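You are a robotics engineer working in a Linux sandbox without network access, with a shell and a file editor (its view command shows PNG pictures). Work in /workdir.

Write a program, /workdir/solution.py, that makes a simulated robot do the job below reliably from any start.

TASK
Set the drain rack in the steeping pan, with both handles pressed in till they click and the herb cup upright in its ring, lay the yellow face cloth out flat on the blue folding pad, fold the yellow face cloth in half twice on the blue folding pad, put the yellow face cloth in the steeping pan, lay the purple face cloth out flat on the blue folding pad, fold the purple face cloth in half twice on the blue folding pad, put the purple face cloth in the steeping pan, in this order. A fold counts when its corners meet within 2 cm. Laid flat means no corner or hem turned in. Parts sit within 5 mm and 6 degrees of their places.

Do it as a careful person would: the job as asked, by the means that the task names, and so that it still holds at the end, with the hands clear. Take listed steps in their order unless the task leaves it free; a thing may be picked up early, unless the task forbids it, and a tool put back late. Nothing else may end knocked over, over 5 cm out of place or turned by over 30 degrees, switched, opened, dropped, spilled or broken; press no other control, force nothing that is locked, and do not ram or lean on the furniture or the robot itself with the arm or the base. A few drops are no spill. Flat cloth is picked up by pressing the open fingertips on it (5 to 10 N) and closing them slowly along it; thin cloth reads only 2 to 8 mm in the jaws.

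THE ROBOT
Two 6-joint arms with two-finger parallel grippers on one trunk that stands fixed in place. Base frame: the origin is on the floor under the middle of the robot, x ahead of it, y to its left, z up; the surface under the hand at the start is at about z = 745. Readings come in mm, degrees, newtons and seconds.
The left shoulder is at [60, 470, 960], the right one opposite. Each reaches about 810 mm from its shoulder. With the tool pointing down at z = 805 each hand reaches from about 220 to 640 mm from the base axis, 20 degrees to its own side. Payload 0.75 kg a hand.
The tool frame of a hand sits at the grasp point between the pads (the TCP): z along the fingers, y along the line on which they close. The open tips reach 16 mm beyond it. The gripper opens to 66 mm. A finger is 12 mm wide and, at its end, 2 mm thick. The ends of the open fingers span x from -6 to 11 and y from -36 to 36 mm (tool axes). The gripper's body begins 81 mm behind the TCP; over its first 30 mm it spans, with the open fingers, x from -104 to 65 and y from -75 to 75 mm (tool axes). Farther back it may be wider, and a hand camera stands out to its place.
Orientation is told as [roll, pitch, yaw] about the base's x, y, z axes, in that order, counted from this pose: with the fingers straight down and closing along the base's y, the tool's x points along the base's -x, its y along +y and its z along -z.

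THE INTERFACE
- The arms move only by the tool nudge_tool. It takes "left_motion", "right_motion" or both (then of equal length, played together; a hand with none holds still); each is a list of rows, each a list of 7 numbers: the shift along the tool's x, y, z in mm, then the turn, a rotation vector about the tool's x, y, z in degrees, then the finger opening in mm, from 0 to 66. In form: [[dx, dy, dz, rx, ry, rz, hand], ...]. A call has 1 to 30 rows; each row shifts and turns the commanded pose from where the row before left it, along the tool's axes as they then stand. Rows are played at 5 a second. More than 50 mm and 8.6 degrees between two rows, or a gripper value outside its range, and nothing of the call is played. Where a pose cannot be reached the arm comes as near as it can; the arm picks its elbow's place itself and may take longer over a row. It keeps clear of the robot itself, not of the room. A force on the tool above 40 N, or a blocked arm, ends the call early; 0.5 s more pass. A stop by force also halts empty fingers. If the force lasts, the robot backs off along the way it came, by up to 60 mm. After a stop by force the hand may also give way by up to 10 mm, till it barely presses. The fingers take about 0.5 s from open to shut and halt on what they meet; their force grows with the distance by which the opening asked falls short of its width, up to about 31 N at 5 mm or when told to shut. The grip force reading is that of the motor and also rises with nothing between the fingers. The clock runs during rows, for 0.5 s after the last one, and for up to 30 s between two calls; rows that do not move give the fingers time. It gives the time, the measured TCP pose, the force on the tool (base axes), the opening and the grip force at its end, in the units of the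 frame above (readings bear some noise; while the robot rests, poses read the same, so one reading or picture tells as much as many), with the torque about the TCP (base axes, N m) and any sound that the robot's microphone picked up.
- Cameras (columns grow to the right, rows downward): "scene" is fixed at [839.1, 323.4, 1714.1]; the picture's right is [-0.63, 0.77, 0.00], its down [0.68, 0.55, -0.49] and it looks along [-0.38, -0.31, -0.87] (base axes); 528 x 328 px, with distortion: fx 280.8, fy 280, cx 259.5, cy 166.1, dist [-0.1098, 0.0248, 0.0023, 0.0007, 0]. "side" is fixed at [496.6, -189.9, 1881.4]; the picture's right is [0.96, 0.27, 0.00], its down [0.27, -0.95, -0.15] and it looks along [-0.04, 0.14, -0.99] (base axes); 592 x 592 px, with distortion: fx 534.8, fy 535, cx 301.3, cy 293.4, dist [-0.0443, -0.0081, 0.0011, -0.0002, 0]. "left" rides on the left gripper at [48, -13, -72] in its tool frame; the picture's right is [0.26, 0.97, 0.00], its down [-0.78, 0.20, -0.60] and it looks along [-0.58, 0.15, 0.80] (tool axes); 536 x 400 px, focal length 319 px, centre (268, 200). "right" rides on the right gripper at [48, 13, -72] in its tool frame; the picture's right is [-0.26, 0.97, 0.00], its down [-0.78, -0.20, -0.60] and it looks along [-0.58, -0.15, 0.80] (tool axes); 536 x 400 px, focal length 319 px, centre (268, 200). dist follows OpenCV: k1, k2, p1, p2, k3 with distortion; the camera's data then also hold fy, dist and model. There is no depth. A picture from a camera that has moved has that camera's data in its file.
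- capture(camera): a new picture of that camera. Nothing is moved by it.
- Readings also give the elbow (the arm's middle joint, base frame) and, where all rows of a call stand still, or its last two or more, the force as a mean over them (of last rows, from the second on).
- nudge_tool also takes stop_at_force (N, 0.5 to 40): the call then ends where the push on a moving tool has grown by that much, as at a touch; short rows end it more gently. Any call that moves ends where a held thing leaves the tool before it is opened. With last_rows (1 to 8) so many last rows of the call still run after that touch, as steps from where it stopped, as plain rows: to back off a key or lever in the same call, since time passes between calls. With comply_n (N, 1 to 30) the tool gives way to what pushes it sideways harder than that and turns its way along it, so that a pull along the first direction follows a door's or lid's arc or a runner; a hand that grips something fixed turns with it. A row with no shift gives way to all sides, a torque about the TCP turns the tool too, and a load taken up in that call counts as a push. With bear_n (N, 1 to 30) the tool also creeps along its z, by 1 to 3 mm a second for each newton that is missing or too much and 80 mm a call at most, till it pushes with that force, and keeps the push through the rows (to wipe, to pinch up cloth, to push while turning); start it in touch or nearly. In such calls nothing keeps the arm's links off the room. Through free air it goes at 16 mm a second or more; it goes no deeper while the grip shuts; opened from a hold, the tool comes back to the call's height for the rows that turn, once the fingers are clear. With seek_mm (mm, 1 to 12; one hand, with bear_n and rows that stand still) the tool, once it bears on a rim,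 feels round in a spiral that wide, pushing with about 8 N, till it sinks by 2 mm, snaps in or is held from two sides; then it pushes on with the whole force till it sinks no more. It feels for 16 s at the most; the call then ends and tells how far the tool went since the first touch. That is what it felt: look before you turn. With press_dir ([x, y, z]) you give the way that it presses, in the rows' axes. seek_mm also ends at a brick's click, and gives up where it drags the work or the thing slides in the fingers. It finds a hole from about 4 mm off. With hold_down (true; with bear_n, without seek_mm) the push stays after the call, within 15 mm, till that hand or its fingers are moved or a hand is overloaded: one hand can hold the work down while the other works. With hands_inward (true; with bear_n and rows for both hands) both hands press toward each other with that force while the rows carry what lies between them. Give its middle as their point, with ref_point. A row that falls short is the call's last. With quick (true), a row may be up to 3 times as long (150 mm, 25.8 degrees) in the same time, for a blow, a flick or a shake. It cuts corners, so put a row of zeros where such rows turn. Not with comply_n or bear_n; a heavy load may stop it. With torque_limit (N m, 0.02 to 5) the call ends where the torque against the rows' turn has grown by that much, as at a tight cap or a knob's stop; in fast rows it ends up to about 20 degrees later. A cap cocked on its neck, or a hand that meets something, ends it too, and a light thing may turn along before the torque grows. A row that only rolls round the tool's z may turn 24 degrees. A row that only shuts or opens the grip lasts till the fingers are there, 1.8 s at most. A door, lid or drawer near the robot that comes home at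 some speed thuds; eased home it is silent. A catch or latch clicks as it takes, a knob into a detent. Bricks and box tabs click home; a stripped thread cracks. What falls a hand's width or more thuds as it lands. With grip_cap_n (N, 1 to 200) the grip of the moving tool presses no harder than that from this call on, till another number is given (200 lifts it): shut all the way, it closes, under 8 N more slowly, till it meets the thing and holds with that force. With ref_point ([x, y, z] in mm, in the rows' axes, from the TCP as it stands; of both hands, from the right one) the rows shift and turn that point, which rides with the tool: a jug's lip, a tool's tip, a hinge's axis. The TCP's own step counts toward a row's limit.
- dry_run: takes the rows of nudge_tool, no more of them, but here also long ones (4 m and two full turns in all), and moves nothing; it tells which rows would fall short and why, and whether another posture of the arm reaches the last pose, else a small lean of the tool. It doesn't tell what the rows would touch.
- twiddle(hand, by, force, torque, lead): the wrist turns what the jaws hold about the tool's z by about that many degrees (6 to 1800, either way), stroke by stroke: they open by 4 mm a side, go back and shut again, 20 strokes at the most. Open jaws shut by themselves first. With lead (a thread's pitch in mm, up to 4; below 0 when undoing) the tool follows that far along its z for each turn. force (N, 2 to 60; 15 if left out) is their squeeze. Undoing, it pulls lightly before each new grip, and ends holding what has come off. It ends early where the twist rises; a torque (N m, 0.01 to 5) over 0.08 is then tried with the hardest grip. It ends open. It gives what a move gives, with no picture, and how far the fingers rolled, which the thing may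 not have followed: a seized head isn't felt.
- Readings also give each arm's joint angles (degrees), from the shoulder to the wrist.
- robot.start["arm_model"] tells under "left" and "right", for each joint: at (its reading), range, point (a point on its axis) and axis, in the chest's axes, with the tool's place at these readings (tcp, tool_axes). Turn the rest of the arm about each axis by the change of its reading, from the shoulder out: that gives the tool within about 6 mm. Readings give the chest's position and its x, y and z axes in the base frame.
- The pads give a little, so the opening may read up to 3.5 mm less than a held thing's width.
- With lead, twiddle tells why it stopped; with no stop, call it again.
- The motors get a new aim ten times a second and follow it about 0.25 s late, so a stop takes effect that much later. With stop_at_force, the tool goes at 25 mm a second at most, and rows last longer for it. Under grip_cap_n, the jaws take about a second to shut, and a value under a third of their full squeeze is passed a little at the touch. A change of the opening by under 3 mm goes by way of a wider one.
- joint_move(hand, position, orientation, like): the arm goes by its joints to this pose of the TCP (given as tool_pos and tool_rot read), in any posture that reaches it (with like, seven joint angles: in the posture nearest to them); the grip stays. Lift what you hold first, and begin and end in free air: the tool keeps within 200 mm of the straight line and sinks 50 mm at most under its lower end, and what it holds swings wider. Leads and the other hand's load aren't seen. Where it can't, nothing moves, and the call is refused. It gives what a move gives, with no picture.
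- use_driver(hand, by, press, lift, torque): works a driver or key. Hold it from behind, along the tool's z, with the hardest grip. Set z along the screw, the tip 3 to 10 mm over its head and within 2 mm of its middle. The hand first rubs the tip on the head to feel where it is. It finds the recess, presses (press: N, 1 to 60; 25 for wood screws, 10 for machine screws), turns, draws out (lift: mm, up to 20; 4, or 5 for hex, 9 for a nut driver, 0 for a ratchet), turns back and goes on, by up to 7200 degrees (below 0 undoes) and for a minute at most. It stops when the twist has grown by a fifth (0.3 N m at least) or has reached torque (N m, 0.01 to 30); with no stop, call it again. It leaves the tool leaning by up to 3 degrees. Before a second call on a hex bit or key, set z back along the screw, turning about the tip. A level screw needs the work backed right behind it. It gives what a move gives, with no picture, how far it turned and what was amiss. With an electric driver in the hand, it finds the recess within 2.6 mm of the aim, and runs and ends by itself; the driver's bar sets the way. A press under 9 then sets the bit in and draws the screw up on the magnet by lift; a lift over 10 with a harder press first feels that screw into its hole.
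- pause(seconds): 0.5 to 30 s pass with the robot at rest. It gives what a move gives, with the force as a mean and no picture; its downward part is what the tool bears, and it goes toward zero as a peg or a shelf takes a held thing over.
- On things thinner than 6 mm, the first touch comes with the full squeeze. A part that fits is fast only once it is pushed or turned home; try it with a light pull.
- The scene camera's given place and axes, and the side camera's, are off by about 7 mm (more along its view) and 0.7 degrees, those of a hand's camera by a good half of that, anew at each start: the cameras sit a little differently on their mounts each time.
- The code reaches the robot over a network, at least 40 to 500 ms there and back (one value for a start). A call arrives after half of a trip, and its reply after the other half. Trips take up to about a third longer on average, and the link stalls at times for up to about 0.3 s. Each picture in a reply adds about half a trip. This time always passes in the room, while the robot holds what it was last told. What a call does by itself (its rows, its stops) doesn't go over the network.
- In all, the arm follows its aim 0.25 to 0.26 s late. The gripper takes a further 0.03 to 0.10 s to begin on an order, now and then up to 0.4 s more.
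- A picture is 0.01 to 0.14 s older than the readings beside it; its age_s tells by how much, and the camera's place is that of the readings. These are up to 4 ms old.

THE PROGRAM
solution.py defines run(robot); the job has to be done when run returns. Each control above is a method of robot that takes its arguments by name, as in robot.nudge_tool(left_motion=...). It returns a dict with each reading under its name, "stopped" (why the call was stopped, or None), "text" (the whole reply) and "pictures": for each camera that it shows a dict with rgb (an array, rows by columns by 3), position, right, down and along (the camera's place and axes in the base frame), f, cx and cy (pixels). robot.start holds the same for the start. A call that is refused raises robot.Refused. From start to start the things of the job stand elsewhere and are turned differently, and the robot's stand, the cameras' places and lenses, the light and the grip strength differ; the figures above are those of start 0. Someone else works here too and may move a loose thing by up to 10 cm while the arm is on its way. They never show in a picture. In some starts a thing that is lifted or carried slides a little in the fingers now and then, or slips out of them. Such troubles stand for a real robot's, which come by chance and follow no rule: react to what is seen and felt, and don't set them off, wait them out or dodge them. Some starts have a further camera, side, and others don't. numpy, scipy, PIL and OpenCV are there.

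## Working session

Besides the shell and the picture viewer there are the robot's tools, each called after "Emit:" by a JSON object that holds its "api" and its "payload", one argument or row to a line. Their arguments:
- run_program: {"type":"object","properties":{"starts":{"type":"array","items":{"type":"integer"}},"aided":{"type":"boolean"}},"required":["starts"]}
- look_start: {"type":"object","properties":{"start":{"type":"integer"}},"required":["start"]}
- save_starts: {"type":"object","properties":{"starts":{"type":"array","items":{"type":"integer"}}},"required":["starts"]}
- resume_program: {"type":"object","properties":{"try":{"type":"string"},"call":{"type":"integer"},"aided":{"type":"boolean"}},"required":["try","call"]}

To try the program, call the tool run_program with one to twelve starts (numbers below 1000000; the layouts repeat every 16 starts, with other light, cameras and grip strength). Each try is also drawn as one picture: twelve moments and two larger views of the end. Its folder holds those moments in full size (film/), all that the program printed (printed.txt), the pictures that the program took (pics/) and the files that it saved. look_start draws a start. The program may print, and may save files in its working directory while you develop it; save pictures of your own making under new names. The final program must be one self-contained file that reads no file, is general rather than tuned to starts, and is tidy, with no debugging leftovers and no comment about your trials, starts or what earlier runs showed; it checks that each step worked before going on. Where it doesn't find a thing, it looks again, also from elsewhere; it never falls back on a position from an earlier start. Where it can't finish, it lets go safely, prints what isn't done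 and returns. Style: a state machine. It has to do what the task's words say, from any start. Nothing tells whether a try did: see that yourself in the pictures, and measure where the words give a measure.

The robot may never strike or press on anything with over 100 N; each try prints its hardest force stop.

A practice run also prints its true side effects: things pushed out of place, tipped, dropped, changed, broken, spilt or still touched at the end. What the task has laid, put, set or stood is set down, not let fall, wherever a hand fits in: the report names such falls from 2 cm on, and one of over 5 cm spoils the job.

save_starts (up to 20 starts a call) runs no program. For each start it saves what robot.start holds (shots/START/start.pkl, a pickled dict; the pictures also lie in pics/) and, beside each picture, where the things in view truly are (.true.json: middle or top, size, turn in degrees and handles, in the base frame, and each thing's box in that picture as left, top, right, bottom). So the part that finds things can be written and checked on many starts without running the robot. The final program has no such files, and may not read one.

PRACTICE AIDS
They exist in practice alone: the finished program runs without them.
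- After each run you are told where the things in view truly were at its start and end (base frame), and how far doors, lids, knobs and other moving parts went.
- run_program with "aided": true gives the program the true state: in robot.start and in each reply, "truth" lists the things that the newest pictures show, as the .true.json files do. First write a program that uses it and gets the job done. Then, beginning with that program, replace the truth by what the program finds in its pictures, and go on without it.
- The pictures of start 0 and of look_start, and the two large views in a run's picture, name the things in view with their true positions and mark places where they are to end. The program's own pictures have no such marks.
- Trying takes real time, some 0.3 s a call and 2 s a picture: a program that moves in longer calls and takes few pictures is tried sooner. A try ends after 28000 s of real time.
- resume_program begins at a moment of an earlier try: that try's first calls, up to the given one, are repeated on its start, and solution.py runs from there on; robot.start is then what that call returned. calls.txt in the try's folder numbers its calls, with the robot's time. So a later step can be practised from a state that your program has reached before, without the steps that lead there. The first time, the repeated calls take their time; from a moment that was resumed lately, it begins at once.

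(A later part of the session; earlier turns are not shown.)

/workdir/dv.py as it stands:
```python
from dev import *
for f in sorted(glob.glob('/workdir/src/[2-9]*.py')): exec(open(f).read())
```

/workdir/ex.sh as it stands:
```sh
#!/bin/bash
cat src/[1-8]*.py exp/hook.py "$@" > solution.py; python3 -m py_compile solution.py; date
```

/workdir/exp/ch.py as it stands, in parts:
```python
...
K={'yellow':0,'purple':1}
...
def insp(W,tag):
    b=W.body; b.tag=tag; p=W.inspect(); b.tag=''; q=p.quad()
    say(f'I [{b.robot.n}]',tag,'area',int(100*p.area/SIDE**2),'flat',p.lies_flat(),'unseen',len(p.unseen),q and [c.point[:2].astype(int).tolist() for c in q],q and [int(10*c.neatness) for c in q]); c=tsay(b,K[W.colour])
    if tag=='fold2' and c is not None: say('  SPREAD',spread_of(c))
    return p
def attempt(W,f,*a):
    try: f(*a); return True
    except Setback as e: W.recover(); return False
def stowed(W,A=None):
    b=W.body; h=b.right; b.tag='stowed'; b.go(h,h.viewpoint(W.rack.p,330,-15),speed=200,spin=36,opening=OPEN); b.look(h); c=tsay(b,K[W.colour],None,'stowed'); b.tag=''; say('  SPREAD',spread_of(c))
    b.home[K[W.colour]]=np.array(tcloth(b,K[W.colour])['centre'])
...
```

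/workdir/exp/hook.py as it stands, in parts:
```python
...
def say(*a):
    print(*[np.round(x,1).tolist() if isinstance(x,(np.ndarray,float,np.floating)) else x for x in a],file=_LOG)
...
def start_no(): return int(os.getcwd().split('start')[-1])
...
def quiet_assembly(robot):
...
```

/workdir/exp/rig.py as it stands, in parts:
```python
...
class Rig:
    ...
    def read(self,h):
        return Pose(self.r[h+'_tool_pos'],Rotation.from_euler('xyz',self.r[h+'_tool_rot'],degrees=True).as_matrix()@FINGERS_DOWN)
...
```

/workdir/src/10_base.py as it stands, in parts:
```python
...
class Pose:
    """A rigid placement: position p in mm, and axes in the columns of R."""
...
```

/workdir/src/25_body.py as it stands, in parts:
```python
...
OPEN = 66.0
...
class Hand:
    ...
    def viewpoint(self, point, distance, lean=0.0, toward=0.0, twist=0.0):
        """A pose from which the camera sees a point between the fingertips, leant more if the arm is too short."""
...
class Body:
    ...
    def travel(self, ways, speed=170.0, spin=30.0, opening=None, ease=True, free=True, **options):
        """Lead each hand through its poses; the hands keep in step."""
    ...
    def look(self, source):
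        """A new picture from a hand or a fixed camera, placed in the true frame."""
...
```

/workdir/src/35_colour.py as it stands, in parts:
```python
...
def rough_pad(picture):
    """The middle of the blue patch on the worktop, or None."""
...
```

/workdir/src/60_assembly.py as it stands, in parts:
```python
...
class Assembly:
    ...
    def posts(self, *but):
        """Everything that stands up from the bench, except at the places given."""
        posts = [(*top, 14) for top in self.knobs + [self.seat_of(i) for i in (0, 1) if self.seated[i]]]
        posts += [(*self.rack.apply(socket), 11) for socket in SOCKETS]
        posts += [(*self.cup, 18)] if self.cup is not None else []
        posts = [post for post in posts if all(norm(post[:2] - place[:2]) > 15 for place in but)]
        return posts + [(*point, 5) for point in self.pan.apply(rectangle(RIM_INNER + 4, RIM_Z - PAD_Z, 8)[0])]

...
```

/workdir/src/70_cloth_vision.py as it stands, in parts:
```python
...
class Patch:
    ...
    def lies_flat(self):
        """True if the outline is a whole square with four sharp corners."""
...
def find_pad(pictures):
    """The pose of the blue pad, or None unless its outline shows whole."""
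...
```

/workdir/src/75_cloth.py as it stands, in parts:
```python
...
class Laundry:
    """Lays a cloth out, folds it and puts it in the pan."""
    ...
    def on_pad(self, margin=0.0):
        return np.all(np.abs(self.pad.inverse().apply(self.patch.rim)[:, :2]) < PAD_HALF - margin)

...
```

View /workdir/tmp/a.png

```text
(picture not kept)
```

```bash
cd /workdir
cat > exp/c4.py <<'E'
def do_cloth(b,pad,A,colour,below):
    n=start_no(); W=Laundry(b,pad,colour,A.rack,A.posts()); k=K[colour]
    W.aside=(-8,-12,-5)[(n+k)%3]; W.stretch=(18,24)[(n//3+k)%2]; say('== cloth',colour,'aside',W.aside,'stretch',W.stretch)
    for k in range(14):
        p=insp(W,'open')
        if p.lies_flat() and W.on_pad(-3): break
        attempt(W,W.work_open)
    else: say('NOT FLAT'); return False
    say('FLAT after',k)
    for f,tag,a in((W.fold_once,'fold1',()),(W.fold_twice,'fold2',()),(W.stow,None,(below,))):
        for k in range(2):
            if attempt(W,f,*a): break
            insp(W,'again')
        if tag: insp(W,tag)
    stowed(W)
    return True
def run(robot):
    try:
        b,A=quiet_assembly(robot); b.tag=''
        rough=rough_pad(b.look('scene'))
        b.travel({h:[h.viewpoint(rough,520,12)] for h in b.hands},speed=220,spin=38,opening=OPEN)
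        pad=find_pad([b.look(h) for h in b.hands]); say('pad',pad and pad.p); pad=pad or Pose(rough,np.eye(3))
        if do_cloth(b,pad,A,'yellow',0): do_cloth(b,pad,A,'purple',22)
    except Exception: say(traceback.format_exc()[-700:])
E
cat fake.py | head -60; cat tmp/f1.py
```

```text
from dv import *
import pickle
class Fake:
    """kinematic stand-in: perfect arms, a scripted flat polygon for the cloth"""
    class Refused(Exception): pass
    def __init__(s,pad,colour='yellow'):
        s.start=pickle.load(open('/workdir/shots/0/start.pkl','rb')); s.pad=vec(*pad,PAD_Z); s.colour=colour; s.poly=None; s.t=0; s.n=0
        s.T={h:tool(s.start,h) for h in('left','right')}; s.o={h:66. for h in s.T}
        s.mount={h:s.T[h].inverse()@Picture(s.start['pictures'][h]).pose for h in s.T}; s.body=None; s.stat={}; s.posts=[]
    def reply(s):
        r={'stopped':None,'text':'','clock':s.t}
        for h,T in s.T.items():
            r[h+'_tool_pos']=T.p.tolist(); r[h+'_tool_rot']=Rotation.from_matrix(T.R@FINGERS_DOWN).as_euler('xyz',degrees=True).tolist(); r[h+'_opening']=max(s.o[h],3); r[h+'_ft_force']=[0,0,0]; r[h+'_finger_force']=0
        return r
    def note(s,k,v): 
        if v<s.stat.get(k,(1e9,))[0]: s.stat[k]=(round(v),s.n)
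    def nudge_tool(s,**kw):
        s.n+=1; rows={h:kw[h+'_motion'] for h in s.T if h+'_motion' in kw}; n={len(r) for r in rows.values()}; assert len(n)==1 and max(n)<=30,n
        for i in range(max(n)):
            for h,r in rows.items():
                assert np.isfinite(r[i]).all() and 0<=r[i][6]<=66
                s.T[h]=s.T[h]@Pose(r[i][:3],turn(r[i][3:6])); s.o[h]=r[i][6]
            H={hand:s.T[hand.side] for hand in s.body.hands}
            for hand in H: hand.opening=s.o[hand.side]
            s.note('gap',s.body.gap(H))
            for hand,T in H.items():
                s.note('margin',hand.margin(T)); s.note('clear',clearance(T.shifted(UP*24),s.o[hand.side],[(x,y,z+24,r) for x,y,z,r in s.posts]))
        s.t+=0.2*max(n)+0.8; return s.reply()
    def joint_move(s,hand,position,orientation,**k):
        s.T[hand]=Pose(position,Rotation.from_euler('xyz',orientation,degrees=True).as_matrix()@FINGERS_DOWN); return s.reply()
    def capture(s,camera):
        d=dict(s.start['pictures'][camera]); s.t+=0.4
        if camera in s.T:
            P=s.T[camera]@s.mount[camera]; d.update(position=P.p,right=P.R[:,0],down=P.R[:,1],along=P.R[:,2])
        p=Picture(d); im=np.full(p.rgb.shape,110,np.uint8)
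        def fill(poly,c):
            poly=np.array(poly,float); poly=np.vstack([np.linspace(a,b,12) for a,b in zip(poly,np.roll(poly,-1,0))])
            cv2.fillPoly(im,[(np.clip(p.project(np.column_stack([poly,np.full(len(poly),751)])),-4000,4000)*8).astype(np.int32)],c,shift=3)
        fill([s.pad[:2]+PAD_HALF*k for k in((1,1),(1,-1),(-1,-1),(-1,1))],(50,90,120))
        if s.poly is not None: fill(s.poly,(170,135,15) if s.colour=='yellow' else (100,55,115))
        d['rgb']=im; return {'pictures':{camera:d},'text':''}
def setup(pad,colour='yellow'):
    f=Fake(pad,colour); b=Body(f); f.body=b
    for h in b.hands: h.friction*=0.01; h.droop*=0; h.learn=lambda:None; b.reset(h,parked(h))
    rack=Pose(f.pad+vec(50,-335,0),turn(UP*90)); 
    posts=[(*rack.apply(s+SEATED_TOP),14) for s in SOCKETS]+[(*rack.apply(RING+UP*46),18)]+[(*p,5) for p in rack.apply(rectangle(RIM_INNER+4,RIM_Z-PAD_Z,8)[0])]
    f.posts=posts
    return f,b,Laundry(b,Pose(f.pad,np.eye(3)),colour,rack,posts)
def rect(x,y,w,h,a=0): return [(vec(x,y,0)+turn(UP*a)@vec(i*w/2,j*h/2,0))[:2] for i,j in((-1,-1),(1,-1),(1,1),(-1,1))]
from fake import *
import time
op=Laundry.pinch
def pin(self,*plans):
    self.desc=' '.join(f'{p.hand.side[0]}{p.spot[:2].astype(int).tolist()}az{p.azimuth:.0f}l{p.lean}' for p in plans); op(self,*plans)
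Laundry.pinch=pin
for pad in((495,5),(445,55),(445,-95)):
    f,b,W=setup(pad); px,py=pad; my=py+np.clip(-py,-20,20); nx=px-160
    def do(name,poly,fn):
        f.poly=poly; f.stat={}; t=f.t; t0=time.time(); W.place=vec(*np.mean(poly,0),749); W.desc=''; n=f.n
        try: W.inspect(); t1=f.t; fn()
        except Setback as e: print('SETBACK',e)
        print(pad,name,f'{t1-t:.0f}+{f.t-t1:.0f}s cpu{time.time()-t0:.1f}',len(W.patch.unseen),W.desc,{k:(v[0],v[1]-n) for k,v in f.stat.items()})
    W.measure=lambda a,b:350
    do('crumple',rect(350,360,110,180,20),W.hang)
    W.hung=0; do('purple',rect(660,440,100,220,-30),W.hang)
    y=py+235; x=px-40
    W.hung=350; do('kite',[(x,y+20),(x-60,y-270),(x,y-350),(x+70,y-260)],W.work_open)
    do('flap',[(nx,py+190),(nx,py-120),(nx+110,py-180),(nx+240,py+60)],W.work_open)
    do('square',rect(nx+137,my,275,275,5),W.work_open)
    do('fold1',rect(nx+137,my,275,275,0),W.fold_once)
    do('fold2',rect(nx+69,my,137,275,0),W.fold_twice)
    for side in range(4): do(f'stow{side}',rect(nx+69,my-69,137,137,0),lambda:W.stow(side,0))
```

```bash
cd /workdir; sed -i "s/my=py+np.clip(-py,-20,20)/my=py+np.clip(-py,-10,28)/; s/    for side in range(4): do(f'stow{side}'.*/    do('stow',rect(nx+69,my-69,137,137,0),lambda:W.stow(0))/" tmp/f1.py; timeout 300 ./py tmp/f1.py 2>&1 | cut -c1-190
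```

```text
(495, 5) crumple 3+30s cpu0.5 0 l[350, 276]az-68l12 {'gap': (190, 12), 'margin': (-4, 13), 'clear': (-7, 7)}
(495, 5) purple 2+30s cpu0.5 1 l[584, 388]az-31l12 {'gap': (181, 12), 'margin': (-5, 12), 'clear': (-8, 7)}
(495, 5) kite 4+24s cpu0.5 0 l[454, 248]az-79l12 r[496, -16]az84l36 {'gap': (111, 10), 'margin': (-6, 11), 'clear': (-7, 7)}
(495, 5) flap 3+24s cpu0.5 0 l[544, 58]az-78l36 r[426, -152]az58l12 {'gap': (85, 10), 'margin': (-1, 11), 'clear': (-7, 7)}
(495, 5) square 3+24s cpu0.5 0 l[572, 136]az-81l32 r[596, -106]az62l36 {'gap': (87, 10), 'margin': (-1, 11), 'clear': (-7, 7)}
(495, 5) fold1 3+20s cpu0.4 0 l[582, 120]az-71l36 r[584, -122]az71l36 {'gap': (71, 9), 'margin': (2, 10), 'clear': (-7, 7)}
(495, 5) fold2 3+21s cpu0.3 0 l[408, 114]az-0l12 {'gap': (88, 1), 'margin': (-3, 10), 'clear': (1, 6)}
(495, 5) stow 4+26s cpu0.4 0 r[393, -112]az0l12 {'gap': (115, 1), 'margin': (-5, 7), 'clear': (1, 6)}
(445, 55) crumple 3+30s cpu0.5 0 l[350, 276]az-68l12 {'gap': (219, 12), 'margin': (-12, 10), 'clear': (-7, 7)}
(445, 55) purple 2+30s cpu0.4 1 l[584, 388]az-31l12 {'gap': (204, 12), 'margin': (-12, 10), 'clear': (-8, 7)}
(445, 55) kite 4+24s cpu0.5 0 l[406, 296]az-76l12 r[446, 34]az90l36 {'gap': (109, 2), 'margin': (-13, 11), 'clear': (-7, 7)}
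(445, 55) flap 6+24s cpu0.6 0 l[494, 116]az-107l16 r[378, -104]az66l12 {'gap': (32, 3), 'margin': (-9, 12), 'clear': (-5, 8)}
(445, 55) square 3+23s cpu0.5 3 l[522, 180]az-80l12 r[544, -66]az77l36 {'gap': (95, 10), 'margin': (-9, 11), 'clear': (-7, 7)}
(445, 55) fold1 3+21s cpu0.5 0 l[532, 172]az-90l12 r[534, -82]az87l36 {'gap': (83, 9), 'margin': (-5, 10), 'clear': (-7, 7)}
(445, 55) fold2 3+21s cpu0.3 0 l[357, 160]az-0l12 {'gap': (86, 1), 'margin': (-9, 7), 'clear': (2, 6)}
(445, 55) stow 4+26s cpu0.4 0 r[344, -68]az-0l12 {'gap': (92, 1), 'margin': (-8, 7), 'clear': (0, 6)}
(445, -95) crumple 3+31s cpu0.6 0 l[350, 276]az-68l12 {'gap': (99, 12), 'margin': (-12, 10), 'clear': (-7, 7)}
(445, -95) purple 3+31s cpu0.5 1 l[584, 388]az-31l12 {'gap': (102, 12), 'margin': (-12, 10), 'clear': (-8, 7)}
(445, -95) kite 3+24s cpu0.5 0 l[404, 148]az-72l12 r[448, -118]az100l12 {'gap': (89, 2), 'margin': (-13, 11), 'clear': (-7, 7)}
(445, -95) flap 6+24s cpu0.7 0 l[494, -42]az-77l36 r[376, -254]az60l12 {'gap': (64, 3), 'margin': (-11, 12), 'clear': (-7, 8)}
(445, -95) square 3+23s cpu0.5 0 l[522, 66]az-79l28 r[544, -182]az89l12 {'gap': (87, 1), 'margin': (-11, 11), 'clear': (-6, 7)}
(445, -95) fold1 3+21s cpu0.5 2 l[534, 58]az-79l36 r[534, -194]az88l12 {'gap': (81, 9), 'margin': (-8, 10), 'clear': (-7, 7)}
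(445, -95) fold2 3+21s cpu0.3 0 l[356, 48]az0l12 {'gap': (87, 1), 'margin': (-3, 10), 'clear': (1, 6)}
(445, -95) stow 4+26s cpu0.4 0 r[344, -180]az1l12 {'gap': (81, 1), 'margin': (-10, 7), 'clear': (1, 6)}
```

```bash
cd /workdir; ./ex.sh exp/ch.py exp/c4.py
```

```text
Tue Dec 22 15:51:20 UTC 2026
```

Emit:
{"api": "run_program", "payload": {
  "starts": [12,13,14,15,16,17,18,19,20,21,22,23],
  "aided": true
}}

```text
start 12: the program ran to its end; ended at 916 s after 389 calls; force stops 5, the hardest at 41 N; side effects: none; picture: runs/021_start12/film.png
truly, at the start (base frame, mm): drain rack middle [432.0, 72.0, 765.0], turned 105.0 degrees; herb cup middle [296.0, -360.0, 774.0], turned -133.0 degrees; lifting handle middle [407.0, -106.0, 782.0], turned -128.0 degrees; lifting handle middle [312.0, -290.0, 778.0], turned -147.0 degrees; face cloth middle [351.0, 424.0, 768.0], its own corners [[304.0, 478.0, 748.0], [333.0, 374.0, 748.0], [439.0, 377.0, 748.0], [343.0, 536.0, 756.0]], 26% lying open; blue folding pad top [445.0, 55.0, 749.0], turned 90.0 degrees; pan top [495.0, -280.0, 749.0], turned -90.0 degrees; face cloth middle [590.0, 448.0, 765.0], its own corners [[619.0, 444.0, 748.0], [532.0, 375.0, 750.0], [705.0, 493.0, 748.0], [597.0, 592.0, 748.0]], 34% lying open; steeping pan middle [495.0, -280.0, 770.0], turned -90.0 degrees
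truly, at the end (base frame, mm): drain rack middle [497.0, -280.0, 765.0], turned 90.0 degrees; herb cup middle [296.0, -360.0, 774.0], turned -133.0 degrees; lifting handle middle [377.0, -280.0, 797.0], turned -126.0 degrees; lifting handle middle [312.0, -290.0, 778.0], turned -147.0 degrees; face cloth middle [489.0, -285.0, 770.0], its own corners [[420.0, -338.0, 776.0], [422.0, -352.0, 771.0], [436.0, -362.0, 762.0], [417.0, -345.0, 766.0]], 28% lying open; blue folding pad top [445.0, 55.0, 749.0], turned 90.0 degrees; pan top [496.0, -280.0, 749.0], turned -90.0 degrees; face cloth middle [487.0, -277.0, 794.0], its own corners [[424.0, -344.0, 787.0], [435.0, -353.0, 790.0], [438.0, -352.0, 796.0], [425.0, -336.0, 798.0]], 27% lying open; steeping pan middle [496.0, -280.0, 770.0], turned -90.0 degrees

start 13: the program ran to its end; ended at 904 s after 433 calls; force stops 3, the hardest at 40 N; side effects: none; picture: runs/021_start13/film.png
truly, at the start (base frame, mm): drain rack middle [499.0, -21.0, 765.0], turned -58.0 degrees; herb cup middle [297.0, -490.0, 774.0], turned -50.0 degrees; lifting handle middle [291.0, -430.0, 778.0], turned 173.0 degrees; lifting handle middle [296.0, -230.0, 782.0], turned -176.0 degrees; face cloth middle [368.0, 309.0, 769.0], its own corners [[355.0, 379.0, 748.0], [298.0, 300.0, 754.0], [441.0, 213.0, 748.0], [344.0, 397.0, 769.0]], 24% lying open; blue folding pad top [445.0, -45.0, 749.0], turned 90.0 degrees; pan top [495.0, -380.0, 749.0], turned -90.0 degrees; face cloth middle [620.0, 349.0, 767.0], its own corners [[650.0, 352.0, 748.0], [591.0, 257.0, 755.0], [615.0, 443.0, 778.0], [593.0, 486.0, 752.0]], 27% lying open; steeping pan middle [495.0, -380.0, 770.0], turned -90.0 degrees
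truly, at the end (base frame, mm): drain rack middle [497.0, -379.0, 765.0], turned -90.0 degrees; herb cup middle [381.0, -444.0, 787.0], turned -51.0 degrees; lifting handle middle [617.0, -379.0, 797.0], turned 122.0 degrees; lifting handle middle [377.0, -378.0, 797.0], turned 156.0 degrees; face cloth middle [492.0, -384.0, 770.0], its own corners [[427.0, -444.0, 777.0], [438.0, -456.0, 772.0], [442.0, -461.0, 761.0], [421.0, -447.0, 767.0]], 28% lying open; blue folding pad top [445.0, -45.0, 749.0], turned 90.0 degrees; face cloth middle [491.0, -367.0, 795.0], its own corners [[447.0, -443.0, 809.0], [448.0, -443.0, 793.0], [461.0, -446.0, 785.0], [430.0, -426.0, 799.0]], 26% lying open; steeping pan middle [498.0, -380.0, 770.0], turned -90.0 degrees

start 14: the program ran to its end; ended at 690 s after 332 calls; force stops 0; side effects: none; picture: runs/021_start14/film.png
truly, at the start (base frame, mm): drain rack middle [467.0, 56.0, 765.0], turned -46.0 degrees; herb cup middle [336.0, -340.0, 774.0], turned 66.0 degrees; lifting handle middle [316.0, -203.0, 778.0], turned -58.0 degrees; lifting handle middle [407.0, -178.0, 782.0], turned -11.0 degrees; face cloth middle [425.0, 333.0, 768.0], its own corners [[389.0, 389.0, 748.0], [380.0, 283.0, 748.0], [521.0, 293.0, 748.0], [357.0, 394.0, 748.0]], 26% lying open; blue folding pad top [495.0, 5.0, 749.0], turned 90.0 degrees; pan top [545.0, -330.0, 749.0], turned -90.0 degrees; face cloth middle [635.0, 369.0, 766.0], its own corners [[656.0, 363.0, 748.0], [571.0, 307.0, 758.0], [752.0, 406.0, 748.0], [654.0, 513.0, 751.0]], 35% lying open
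truly, at the end (base frame, mm): drain rack middle [547.0, -331.0, 765.0], turned -90.0 degrees; herb cup middle [431.0, -397.0, 787.0], turned 102.0 degrees; lifting handle middle [667.0, -331.0, 797.0], turned -121.0 degrees; lifting handle middle [427.0, -331.0, 797.0], turned -82.0 degrees; face cloth middle [550.0, -321.0, 772.0], its own corners [[483.0, -386.0, 761.0], [554.0, -416.0, 764.0], [560.0, -387.0, 769.0], [449.0, -327.0, 761.0]], 31% lying open; blue folding pad top [495.0, 5.0, 749.0], turned 90.0 degrees; face cloth middle [549.0, -320.0, 804.0], its own corners [[496.0, -383.0, 769.0], [510.0, -338.0, 777.0], [549.0, -402.0, 796.0], [562.0, -406.0, 803.0]], 24% lying open; steeping pan middle [546.0, -330.0, 770.0], turned -90.0 degrees

start 15: the program ran to its end; ended at 629 s after 299 calls; force stops 0; side effects: none; picture: runs/021_start15/film.png
truly, at the start (base frame, mm): drain rack middle [424.0, 49.0, 765.0], turned 173.0 degrees; herb cup middle [308.0, -393.0, 774.0], turned 81.0 degrees; lifting handle middle [412.0, -147.0, 782.0], turned 129.0 degrees; lifting handle middle [300.0, -280.0, 778.0], turned -45.0 degrees; face cloth middle [418.0, 383.0, 771.0], its own corners [[401.0, 454.0, 748.0], [349.0, 374.0, 750.0], [488.0, 284.0, 748.0], [410.0, 470.0, 791.0]], 24% lying open; blue folding pad top [495.0, 5.0, 749.0], turned 90.0 degrees; pan top [545.0, -330.0, 749.0], turned -90.0 degrees; face cloth middle [651.0, 405.0, 766.0], its own corners [[685.0, 407.0, 748.0], [617.0, 325.0, 749.0], [639.0, 499.0, 776.0], [648.0, 545.0, 751.0]], 26% lying open; steeping pan middle [545.0, -330.0, 770.0], turned -90.0 degrees
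truly, at the end (base frame, mm): drain rack middle [547.0, -329.0, 765.0], turned 91.0 degrees; herb cup middle [663.0, -262.0, 787.0], turned 83.0 degrees; lifting handle middle [427.0, -331.0, 797.0], turned 54.0 degrees; lifting handle middle [667.0, -328.0, 797.0], turned -30.0 degrees; face cloth middle [536.0, -324.0, 772.0], its own corners [[554.0, -418.0, 761.0], [537.0, -390.0, 764.0], [437.0, -321.0, 764.0], [478.0, -413.0, 761.0]], 32% lying open; blue folding pad top [495.0, 5.0, 749.0], turned 90.0 degrees; pan top [547.0, -330.0, 749.0], turned 90.0 degrees; face cloth middle [542.0, -275.0, 790.0], its own corners [[459.0, -205.0, 751.0], [487.0, -205.0, 747.0], [489.0, -401.0, 779.0], [545.0, -390.0, 784.0]], 39% lying open; steeping pan middle [547.0, -330.0, 770.0], turned -90.0 degrees

start 16: the program ran to its end; ended at 886 s after 395 calls; force stops 0; side effects: none; picture: runs/021_start16/film.png
truly, at the start (base frame, mm): drain rack middle [526.0, 46.0, 765.0], turned -60.0 degrees; herb cup middle [312.0, -481.0, 774.0], turned 107.0 degrees; lifting handle middle [356.0, -207.0, 778.0], turned 152.0 degrees; lifting handle middle [312.0, -378.0, 778.0], turned 94.0 degrees; face cloth middle [409.0, 358.0, 769.0], its own corners [[385.0, 430.0, 748.0], [337.0, 342.0, 749.0], [484.0, 290.0, 748.0], [389.0, 449.0, 789.0]], 25% lying open; blue folding pad top [495.0, 5.0, 749.0], turned 90.0 degrees; pan top [545.0, -330.0, 749.0], turned -90.0 degrees; face cloth middle [676.0, 386.0, 767.0], its own corners [[699.0, 387.0, 748.0], [670.0, 303.0, 784.0], [753.0, 466.0, 748.0], [652.0, 498.0, 748.0]], 33% lying open
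truly, at the end (base frame, mm): drain rack middle [547.0, -329.0, 765.0], turned -90.0 degrees; herb cup middle [431.0, -396.0, 787.0], turned 154.0 degrees; lifting handle middle [427.0, -329.0, 797.0], turned 163.0 degrees; lifting handle middle [667.0, -329.0, 797.0], turned 46.0 degrees; face cloth middle [548.0, -328.0, 772.0], its own corners [[490.0, -399.0, 763.0], [572.0, -394.0, 776.0], [554.0, -410.0, 778.0], [502.0, -395.0, 767.0]], 26% lying open; blue folding pad top [495.0, 5.0, 749.0], turned 90.0 degrees; pan top [545.0, -330.0, 749.0], turned -90.0 degrees; face cloth middle [543.0, -323.0, 803.0], its own corners [[496.0, -390.0, 776.0], [502.0, -389.0, 791.0], [564.0, -399.0, 807.0], [535.0, -399.0, 811.0]], 24% lying open; steeping pan middle [545.0, -330.0, 770.0], turned -90.0 degrees

start 17: the program ran to its end; ended at 761 s after 373 calls; force stops 8, the hardest at 51 N; side effects: none; picture: runs/021_start17/film.png
truly, at the start (base frame, mm): drain rack middle [525.0, -59.0, 765.0], turned 135.0 degrees; herb cup middle [299.0, -431.0, 774.0], turned -85.0 degrees; lifting handle middle [353.0, -553.0, 778.0], turned 76.0 degrees; lifting handle middle [313.0, -20.0, 782.0], turned -112.0 degrees; face cloth middle [333.0, 266.0, 768.0], its own corners [[323.0, 336.0, 748.0], [282.0, 244.0, 748.0], [408.0, 188.0, 748.0], [339.0, 369.0, 763.0]], 25% lying open; blue folding pad top [445.0, -45.0, 749.0], turned 90.0 degrees; pan top [495.0, -380.0, 749.0], turned -90.0 degrees; face cloth middle [550.0, 310.0, 767.0], its own corners [[584.0, 310.0, 749.0], [512.0, 231.0, 748.0], [556.0, 408.0, 777.0], [545.0, 449.0, 751.0]], 26% lying open; steeping pan middle [495.0, -380.0, 770.0], turned -90.0 degrees
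truly, at the end (base frame, mm): drain rack middle [498.0, -378.0, 765.0], turned 90.0 degrees; herb cup middle [614.0, -312.0, 787.0], turned -97.0 degrees; lifting handle middle [618.0, -378.0, 797.0], turned 83.0 degrees; lifting handle middle [378.0, -379.0, 797.0], turned -177.0 degrees; face cloth middle [492.0, -378.0, 770.0], its own corners [[428.0, -431.0, 772.0], [448.0, -449.0, 773.0], [432.0, -444.0, 767.0], [418.0, -439.0, 761.0]], 28% lying open; blue folding pad top [445.0, -45.0, 749.0], turned 90.0 degrees; pan top [496.0, -380.0, 749.0], turned 90.0 degrees; face cloth middle [492.0, -374.0, 795.0], its own corners [[444.0, -438.0, 794.0], [410.0, -435.0, 777.0], [420.0, -431.0, 782.0], [462.0, -455.0, 799.0]], 28% lying open; steeping pan middle [496.0, -380.0, 770.0], turned -90.0 degrees

start 18: the program ran to its end; ended at 660 s after 315 calls; force stops 1, the hardest at 48 N; side effects: none; picture: runs/021_start18/film.png
truly, at the start (base frame, mm): drain rack middle [459.0, 98.0, 765.0], turned -29.0 degrees; herb cup middle [327.0, -447.0, 774.0], turned -171.0 degrees; lifting handle middle [333.0, -128.0, 782.0], turned 121.0 degrees; lifting handle middle [465.0, -129.0, 782.0], turned 109.0 degrees; face cloth middle [320.0, 406.0, 769.0], its own corners [[282.0, 462.0, 748.0], [261.0, 360.0, 752.0], [402.0, 369.0, 748.0], [250.0, 465.0, 748.0]], 25% lying open; blue folding pad top [445.0, 55.0, 749.0], turned 90.0 degrees; pan top [495.0, -280.0, 749.0], turned -90.0 degrees; face cloth middle [538.0, 433.0, 767.0], its own corners [[571.0, 429.0, 748.0], [490.0, 358.0, 750.0], [550.0, 529.0, 776.0], [559.0, 572.0, 751.0]], 26% lying open; steeping pan middle [495.0, -280.0, 770.0], turned -90.0 degrees
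truly, at the end (base frame, mm): drain rack middle [498.0, -278.0, 765.0], turned -90.0 degrees; herb cup middle [383.0, -345.0, 787.0], turned 177.0 degrees; lifting handle middle [618.0, -278.0, 797.0], turned 68.0 degrees; lifting handle middle [378.0, -278.0, 797.0], turned 24.0 degrees; face cloth middle [488.0, -273.0, 772.0], its own corners [[393.0, -296.0, 761.0], [430.0, -342.0, 777.0], [462.0, -347.0, 761.0], [499.0, -352.0, 773.0]], 28% lying open; blue folding pad top [445.0, 55.0, 749.0], turned 90.0 degrees; pan top [496.0, -279.0, 749.0], turned -90.0 degrees; face cloth middle [496.0, -274.0, 798.0], its own corners [[438.0, -343.0, 791.0], [424.0, -327.0, 778.0], [427.0, -325.0, 796.0], [434.0, -340.0, 795.0]], 27% lying open; steeping pan middle [496.0, -279.0, 770.0], turned -90.0 degrees

start 19: the program ran to its end; ended at 693 s after 352 calls; force stops 0; side effects: none; picture: runs/021_start19/film.png
truly, at the start (base frame, mm): drain rack middle [528.0, -43.0, 765.0], turned 170.0 degrees; herb cup middle [307.0, -530.0, 774.0], turned -162.0 degrees; lifting handle middle [338.0, -245.0, 782.0], turned 118.0 degrees; lifting handle middle [365.0, -59.0, 782.0], turned 112.0 degrees; face cloth middle [376.0, 252.0, 770.0], its own corners [[358.0, 321.0, 748.0], [312.0, 230.0, 750.0], [461.0, 172.0, 748.0], [334.0, 346.0, 763.0]], 23% lying open; blue folding pad top [445.0, -95.0, 749.0], turned 90.0 degrees; pan top [495.0, -430.0, 749.0], turned -90.0 degrees; face cloth middle [582.0, 292.0, 768.0], its own corners [[616.0, 292.0, 748.0], [555.0, 207.0, 751.0], [561.0, 385.0, 776.0], [568.0, 432.0, 752.0]], 25% lying open; steeping pan middle [495.0, -430.0, 770.0], turned -90.0 degrees
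truly, at the end (base frame, mm): drain rack middle [496.0, -429.0, 765.0], turned 91.0 degrees; herb cup middle [611.0, -362.0, 787.0], turned 154.0 degrees; lifting handle middle [616.0, -428.0, 797.0], turned 84.0 degrees; lifting handle middle [376.0, -430.0, 797.0], turned 13.0 degrees; face cloth middle [492.0, -382.0, 771.0], its own corners [[433.0, -514.0, 761.0], [431.0, -504.0, 768.0], [426.0, -300.0, 748.0], [430.0, -307.0, 748.0]], 41% lying open; blue folding pad top [445.0, -95.0, 749.0], turned 90.0 degrees; pan top [497.0, -430.0, 749.0], turned 90.0 degrees; face cloth middle [504.0, -423.0, 785.0], its own corners [[445.0, -495.0, 773.0], [457.0, -453.0, 771.0], [444.0, -498.0, 784.0], [456.0, -516.0, 772.0]], 29% lying open; steeping pan middle [497.0, -430.0, 770.0], turned -90.0 degrees

start 20: the program ran to its end; ended at 683 s after 351 calls; force stops 4, the hardest at 40 N; side effects: none; picture: runs/021_start20/film.png
truly, at the start (base frame, mm): drain rack middle [541.0, 38.0, 763.0], turned 91.0 degrees; herb cup middle [281.0, -345.0, 774.0], turned 6.0 degrees; lifting handle middle [325.0, -45.0, 782.0], turned 17.0 degrees; lifting handle middle [394.0, -106.0, 782.0], turned 43.0 degrees; face cloth middle [352.0, 362.0, 770.0], its own corners [[312.0, 420.0, 748.0], [305.0, 314.0, 748.0], [451.0, 307.0, 748.0], [314.0, 449.0, 779.0]], 27% lying open; blue folding pad top [445.0, 55.0, 749.0], turned 90.0 degrees; pan top [495.0, -280.0, 749.0], turned -90.0 degrees; face cloth middle [590.0, 467.0, 766.0], its own corners [[614.0, 468.0, 748.0], [577.0, 385.0, 783.0], [680.0, 530.0, 748.0], [572.0, 582.0, 748.0]], 33% lying open; steeping pan middle [495.0, -280.0, 770.0], turned -90.0 degrees
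truly, at the end (base frame, mm): drain rack middle [498.0, -281.0, 765.0], turned 90.0 degrees; herb cup middle [614.0, -215.0, 787.0], turned -18.0 degrees; lifting handle middle [618.0, -281.0, 797.0], turned -22.0 degrees; lifting handle middle [378.0, -281.0, 797.0], turned 48.0 degrees; face cloth middle [493.0, -281.0, 769.0], its own corners [[427.0, -353.0, 768.0], [424.0, -341.0, 761.0], [430.0, -335.0, 782.0], [434.0, -351.0, 779.0]], 27% lying open; blue folding pad top [445.0, 55.0, 749.0], turned 90.0 degrees; pan top [497.0, -280.0, 749.0], turned 90.0 degrees; face cloth middle [503.0, -278.0, 797.0], its own corners [[460.0, -346.0, 796.0], [471.0, -352.0, 801.0], [442.0, -341.0, 789.0], [447.0, -343.0, 785.0]], 26% lying open; steeping pan middle [497.0, -280.0, 770.0], turned -90.0 degrees

start 21: the program ran to its end; ended at 520 s after 284 calls; force stops 1, the hardest at 40 N; side effects: purple cloth is still touched; picture: runs/021_start21/film.png
truly, at the start (base frame, mm): drain rack middle [495.0, -19.0, 765.0], turned -170.0 degrees; herb cup middle [335.0, -359.0, 774.0], turned 25.0 degrees; lifting handle middle [437.0, -506.0, 778.0], turned -41.0 degrees; lifting handle middle [319.0, -211.0, 778.0], turned 40.0 degrees; face cloth middle [377.0, 390.0, 770.0], its own corners [[334.0, 445.0, 748.0], [365.0, 339.0, 748.0], [476.0, 351.0, 751.0], [317.0, 459.0, 752.0]], 26% lying open; blue folding pad top [495.0, 5.0, 749.0], turned 90.0 degrees; pan top [545.0, -330.0, 749.0], turned -90.0 degrees; face cloth middle [692.0, 393.0, 765.0], its own corners [[720.0, 381.0, 748.0], [682.0, 298.0, 784.0], [776.0, 480.0, 748.0], [682.0, 503.0, 748.0]], 34% lying open; steeping pan middle [545.0, -330.0, 770.0],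 turned -90.0 degrees
truly, at the end (base frame, mm): drain rack middle [546.0, -331.0, 765.0], turned 90.0 degrees; herb cup middle [662.0, -266.0, 787.0], turned 21.0 degrees; lifting handle middle [666.0, -332.0, 797.0], turned -53.0 degrees; lifting handle middle [426.0, -331.0, 797.0], turned -68.0 degrees; face cloth middle [543.0, -319.0, 774.0], its own corners [[531.0, -387.0, 768.0], [477.0, -375.0, 761.0], [480.0, -380.0, 769.0], [545.0, -398.0, 769.0]], 26% lying open; blue folding pad top [495.0, 5.0, 749.0], turned 90.0 degrees; pan top [547.0, -330.0, 749.0], turned 90.0 degrees; face cloth middle [156.0, 115.0, 935.0], its own corners [[133.0, 84.0, 841.0], [196.0, 117.0, 756.0], [55.0, 88.0, 938.0], [164.0, 153.0, 1066.0]], 16% lying open

start 22: the program ran to its end; ended at 769 s after 376 calls; force stops 0; side effects: none; picture: runs/021_start22/film.png
truly, at the start (base frame, mm): drain rack middle [514.0, 58.0, 765.0], turned 53.0 degrees; herb cup middle [341.0, -360.0, 774.0], turned -153.0 degrees; lifting handle middle [316.0, -169.0, 782.0], turned 50.0 degrees; lifting handle middle [432.0, -161.0, 782.0], turned 131.0 degrees; face cloth middle [421.0, 380.0, 768.0], its own corners [[399.0, 448.0, 748.0], [368.0, 348.0, 748.0], [508.0, 316.0, 748.0], [401.0, 477.0, 766.0]], 26% lying open; blue folding pad top [495.0, 5.0, 749.0], turned 90.0 degrees; pan top [545.0, -330.0, 749.0], turned -90.0 degrees; face cloth middle [613.0, 414.0, 764.0], its own corners [[645.0, 408.0, 748.0], [568.0, 334.0, 748.0], [660.0, 512.0, 771.0], [640.0, 532.0, 748.0]], 27% lying open; steeping pan middle [545.0, -330.0, 770.0], turned -90.0 degrees
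truly, at the end (base frame, mm): drain rack middle [550.0, -329.0, 765.0], turned 90.0 degrees; herb cup middle [666.0, -263.0, 787.0], turned 160.0 degrees; lifting handle middle [670.0, -329.0, 797.0], turned -16.0 degrees; lifting handle middle [430.0, -328.0, 797.0], turned 157.0 degrees; face cloth middle [553.0, -317.0, 773.0], its own corners [[562.0, -395.0, 764.0], [570.0, -406.0, 762.0], [484.0, -386.0, 761.0], [448.0, -312.0, 763.0]], 31% lying open; blue folding pad top [495.0, 5.0, 749.0], turned 90.0 degrees; pan top [548.0, -329.0, 749.0], turned 90.0 degrees; face cloth middle [540.0, -323.0, 801.0], its own corners [[546.0, -393.0, 802.0], [466.0, -380.0, 773.0], [495.0, -388.0, 778.0], [550.0, -405.0, 803.0]], 25% lying open; steeping pan middle [548.0, -329.0, 770.0], turned -90.0 degrees

start 23: the program ran to its end; ended at 676 s after 337 calls; force stops 0; side effects: none; picture: runs/021_start23/film.png
truly, at the start (base frame, mm): drain rack middle [542.0, 1.0, 765.0], turned -56.0 degrees; herb cup middle [356.0, -447.0, 774.0], turned 145.0 degrees; lifting handle middle [340.0, -242.0, 781.0], turned -90.0 degrees; lifting handle middle [300.0, -358.0, 778.0], turned -45.0 degrees; face cloth middle [395.0, 323.0, 771.0], its own corners [[347.0, 375.0, 748.0], [371.0, 263.0, 748.0], [494.0, 292.0, 750.0], [338.0, 397.0, 757.0]], 25% lying open; blue folding pad top [495.0, 5.0, 749.0], turned 90.0 degrees; pan top [545.0, -330.0, 749.0], turned -90.0 degrees; face cloth middle [654.0, 362.0, 767.0], its own corners [[685.0, 355.0, 748.0], [606.0, 286.0, 748.0], [660.0, 458.0, 774.0], [672.0, 504.0, 748.0]], 26% lying open; steeping pan middle [545.0, -330.0, 770.0], turned -90.0 degrees
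truly, at the end (base frame, mm): drain rack middle [546.0, -330.0, 765.0], turned -91.0 degrees; herb cup middle [429.0, -394.0, 787.0], turned 142.0 degrees; lifting handle middle [426.0, -329.0, 797.0], turned -114.0 degrees; lifting handle middle [666.0, -331.0, 797.0], turned -96.0 degrees; face cloth middle [540.0, -316.0, 772.0], its own corners [[485.0, -404.0, 762.0], [434.0, -285.0, 766.0], [558.0, -382.0, 764.0], [561.0, -408.0, 761.0]], 31% lying open; blue folding pad top [495.0, 5.0, 749.0], turned 90.0 degrees; face cloth middle [528.0, -291.0, 789.0], its own corners [[532.0, -212.0, 748.0], [460.0, -200.0, 749.0], [477.0, -408.0, 761.0], [529.0, -430.0, 768.0]], 39% lying open; steeping pan middle [546.0, -330.0, 770.0], turned -90.0 degrees
```

```bash
cd /workdir
cat > tmp/s1.py <<'E'
import re,sys,glob
for f in sorted(glob.glob(f'/workdir/runs/{sys.argv[1]}_start*/dev.log'),key=lambda f:int(re.search(r'start(\d+)',f)[1])):
    o=re.search(r'start(\d+)',f)[1]; T=open(f).read()
    o+=' '+' '.join(m[:30] for m in re.findall(r'SETBACK \S+ (.*)',T.split('ASSEMBLED')[0]))
    for l in T.split('ASSEMBLED')[-1].split('\n'):
        if l.startswith('=='): o+='\n   '+l[9:]+':'
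        m=re.match(r'I \[(\d+)\] (\S+) area (\d+) flat (\w)',l)
        if m: o+=' '+m[3]+('F' if m[4]=='T' else '')
        m=re.match(r'> (\w+)',l)
        if m: o+=' '+dict(hang='h',spread='S',fold_once='F1',fold_twice='F2',stow='ST',recover='').get(m[1],m[1])
        if l.startswith('SETBACK'): o+='!'+l.split()[3][:4]
        if 'SPREAD' in l: o+=f'<{l.split()[1]}>'
        if 'Error' in l or l.endswith('seen'): o+=' '+l[-80:]
    print(re.sub(' +',' ',o))
E
python3 tmp/s1.py 021
```

```text
12 no loose handle was seen no loose handle was seen no loose handle was seen
 yellow aside -8 stretch 18: 25 h 36 h 34 h 46 S 43 h 49 S!pinc 50 S 57 S 98F F1 50 F2 26<22> ST<28>
 purple aside -12 stretch 24: 33 h 42 S!pinc 56 S 88 S 101 S 99 S 100F F1 52 F2 28<24> ST<20>
13 
 yellow aside -12 stretch 18: 23 h 36 h 46 S!clot 30 h 32 h 42 S 74 S 99F F1 50 F2 26<27> ST<24>
 purple aside -5 stretch 24: 31 h 45 h 41 h 43 S 46 S 62 S 72 S!clot 96 S!clot 70 S 98F F1 50 F2 25<24> ST<36>
14 
 yellow aside -5 stretch 18: 26 h 43 h 46 S 32 h 45 S 71 S 98F F1 51 F2 26<93> ST<138>
 purple aside -8 stretch 24: 35 h 49 S 58 S 99F F1 50 F2 26<101> ST<137>
15 
 yellow aside -8 stretch 24: 24 h 54 S 74 S 99F F1 48 F2 24<82> ST<150>
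 purple aside -12 stretch 18: 29 h 66 S 65 S 100F F1 53 F2 26<76> ST<204>
16 the herb cup was moved
 yellow aside -12 stretch 24: 24 h 38 S!clot 28 h 33 S 73 S 98F F1 49 F2 25<87> ST<82>
 purple aside -5 stretch 18: 32 h 44 S 90 S 100 S 100 S 100 S 100F F1 49 F2 26<76> ST<82>
17 
 yellow aside -5 stretch 24: 23 h!pinc 23 h 43 h 45 S!pinc 46 S!pinc 46 S!pinc 46 S 59 S 98F F1 52 F2 27<30> ST<31>
 purple aside -8 stretch 18: 28 h 45 S 100F F1!pinc 99F F1 56 F2 30<51> ST<55>
18 
 yellow aside -8 stretch 18: 24 h 32 h 45 S 49 S 99F F1 48 F2 24<79> ST<118>
 purple aside -12 stretch 24: 28 h 49 S 65 S 101F F1 52 F2 27<18> ST<21>
19 
 yellow aside -12 stretch 18: 21 h 27 h 41 h 27 h 38 h 46 S 86 S 99F F1 50 F2 27<39> ST<214>
 purple aside -5 stretch 24: 30 h 49 S 58 S 100F F1 51 F2 28<35> ST<63>
20 
 yellow aside -5 stretch 18: 27 h 49 S!pinc 49 S 69 S 98 S 100F F1 50 F2 26<17> ST<18>
 purple aside -8 stretch 24: 32 h 41 h 51 S 85 S 98 S 100F F1 55 F2 29<44> ST<31>
21 
 yellow aside -8 stretch 24: 25 h 43 S 56 S 97F F1 47 F2 25<76> ST<71>
 purple aside -12 stretch 18: 33 h 44 S 100 S 100F F1 49 F2 <run_path>.Setback: the purple cloth was not seen
22 the herb cup was moved
 yellow aside -12 stretch 24: 26 h 52 S 55 S 98 S 99F F1 48 F2 24<69> ST<151>
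 purple aside -5 stretch 18: 28 h 48 S 60 S 100 S 100 S 99 S 100 S 101 S 100F F1 50 F2 27<80> ST<87>
23 
 yellow aside -5 stretch 24: 25 h 53 S 87 S 99F F1 49 F2 25<91> ST<173>
 purple aside -8 stretch 18: 29 h 48 S 58 S 96 S 83 S 99 S 100 S 100F F1 49 F2 25<103> ST<240>
```

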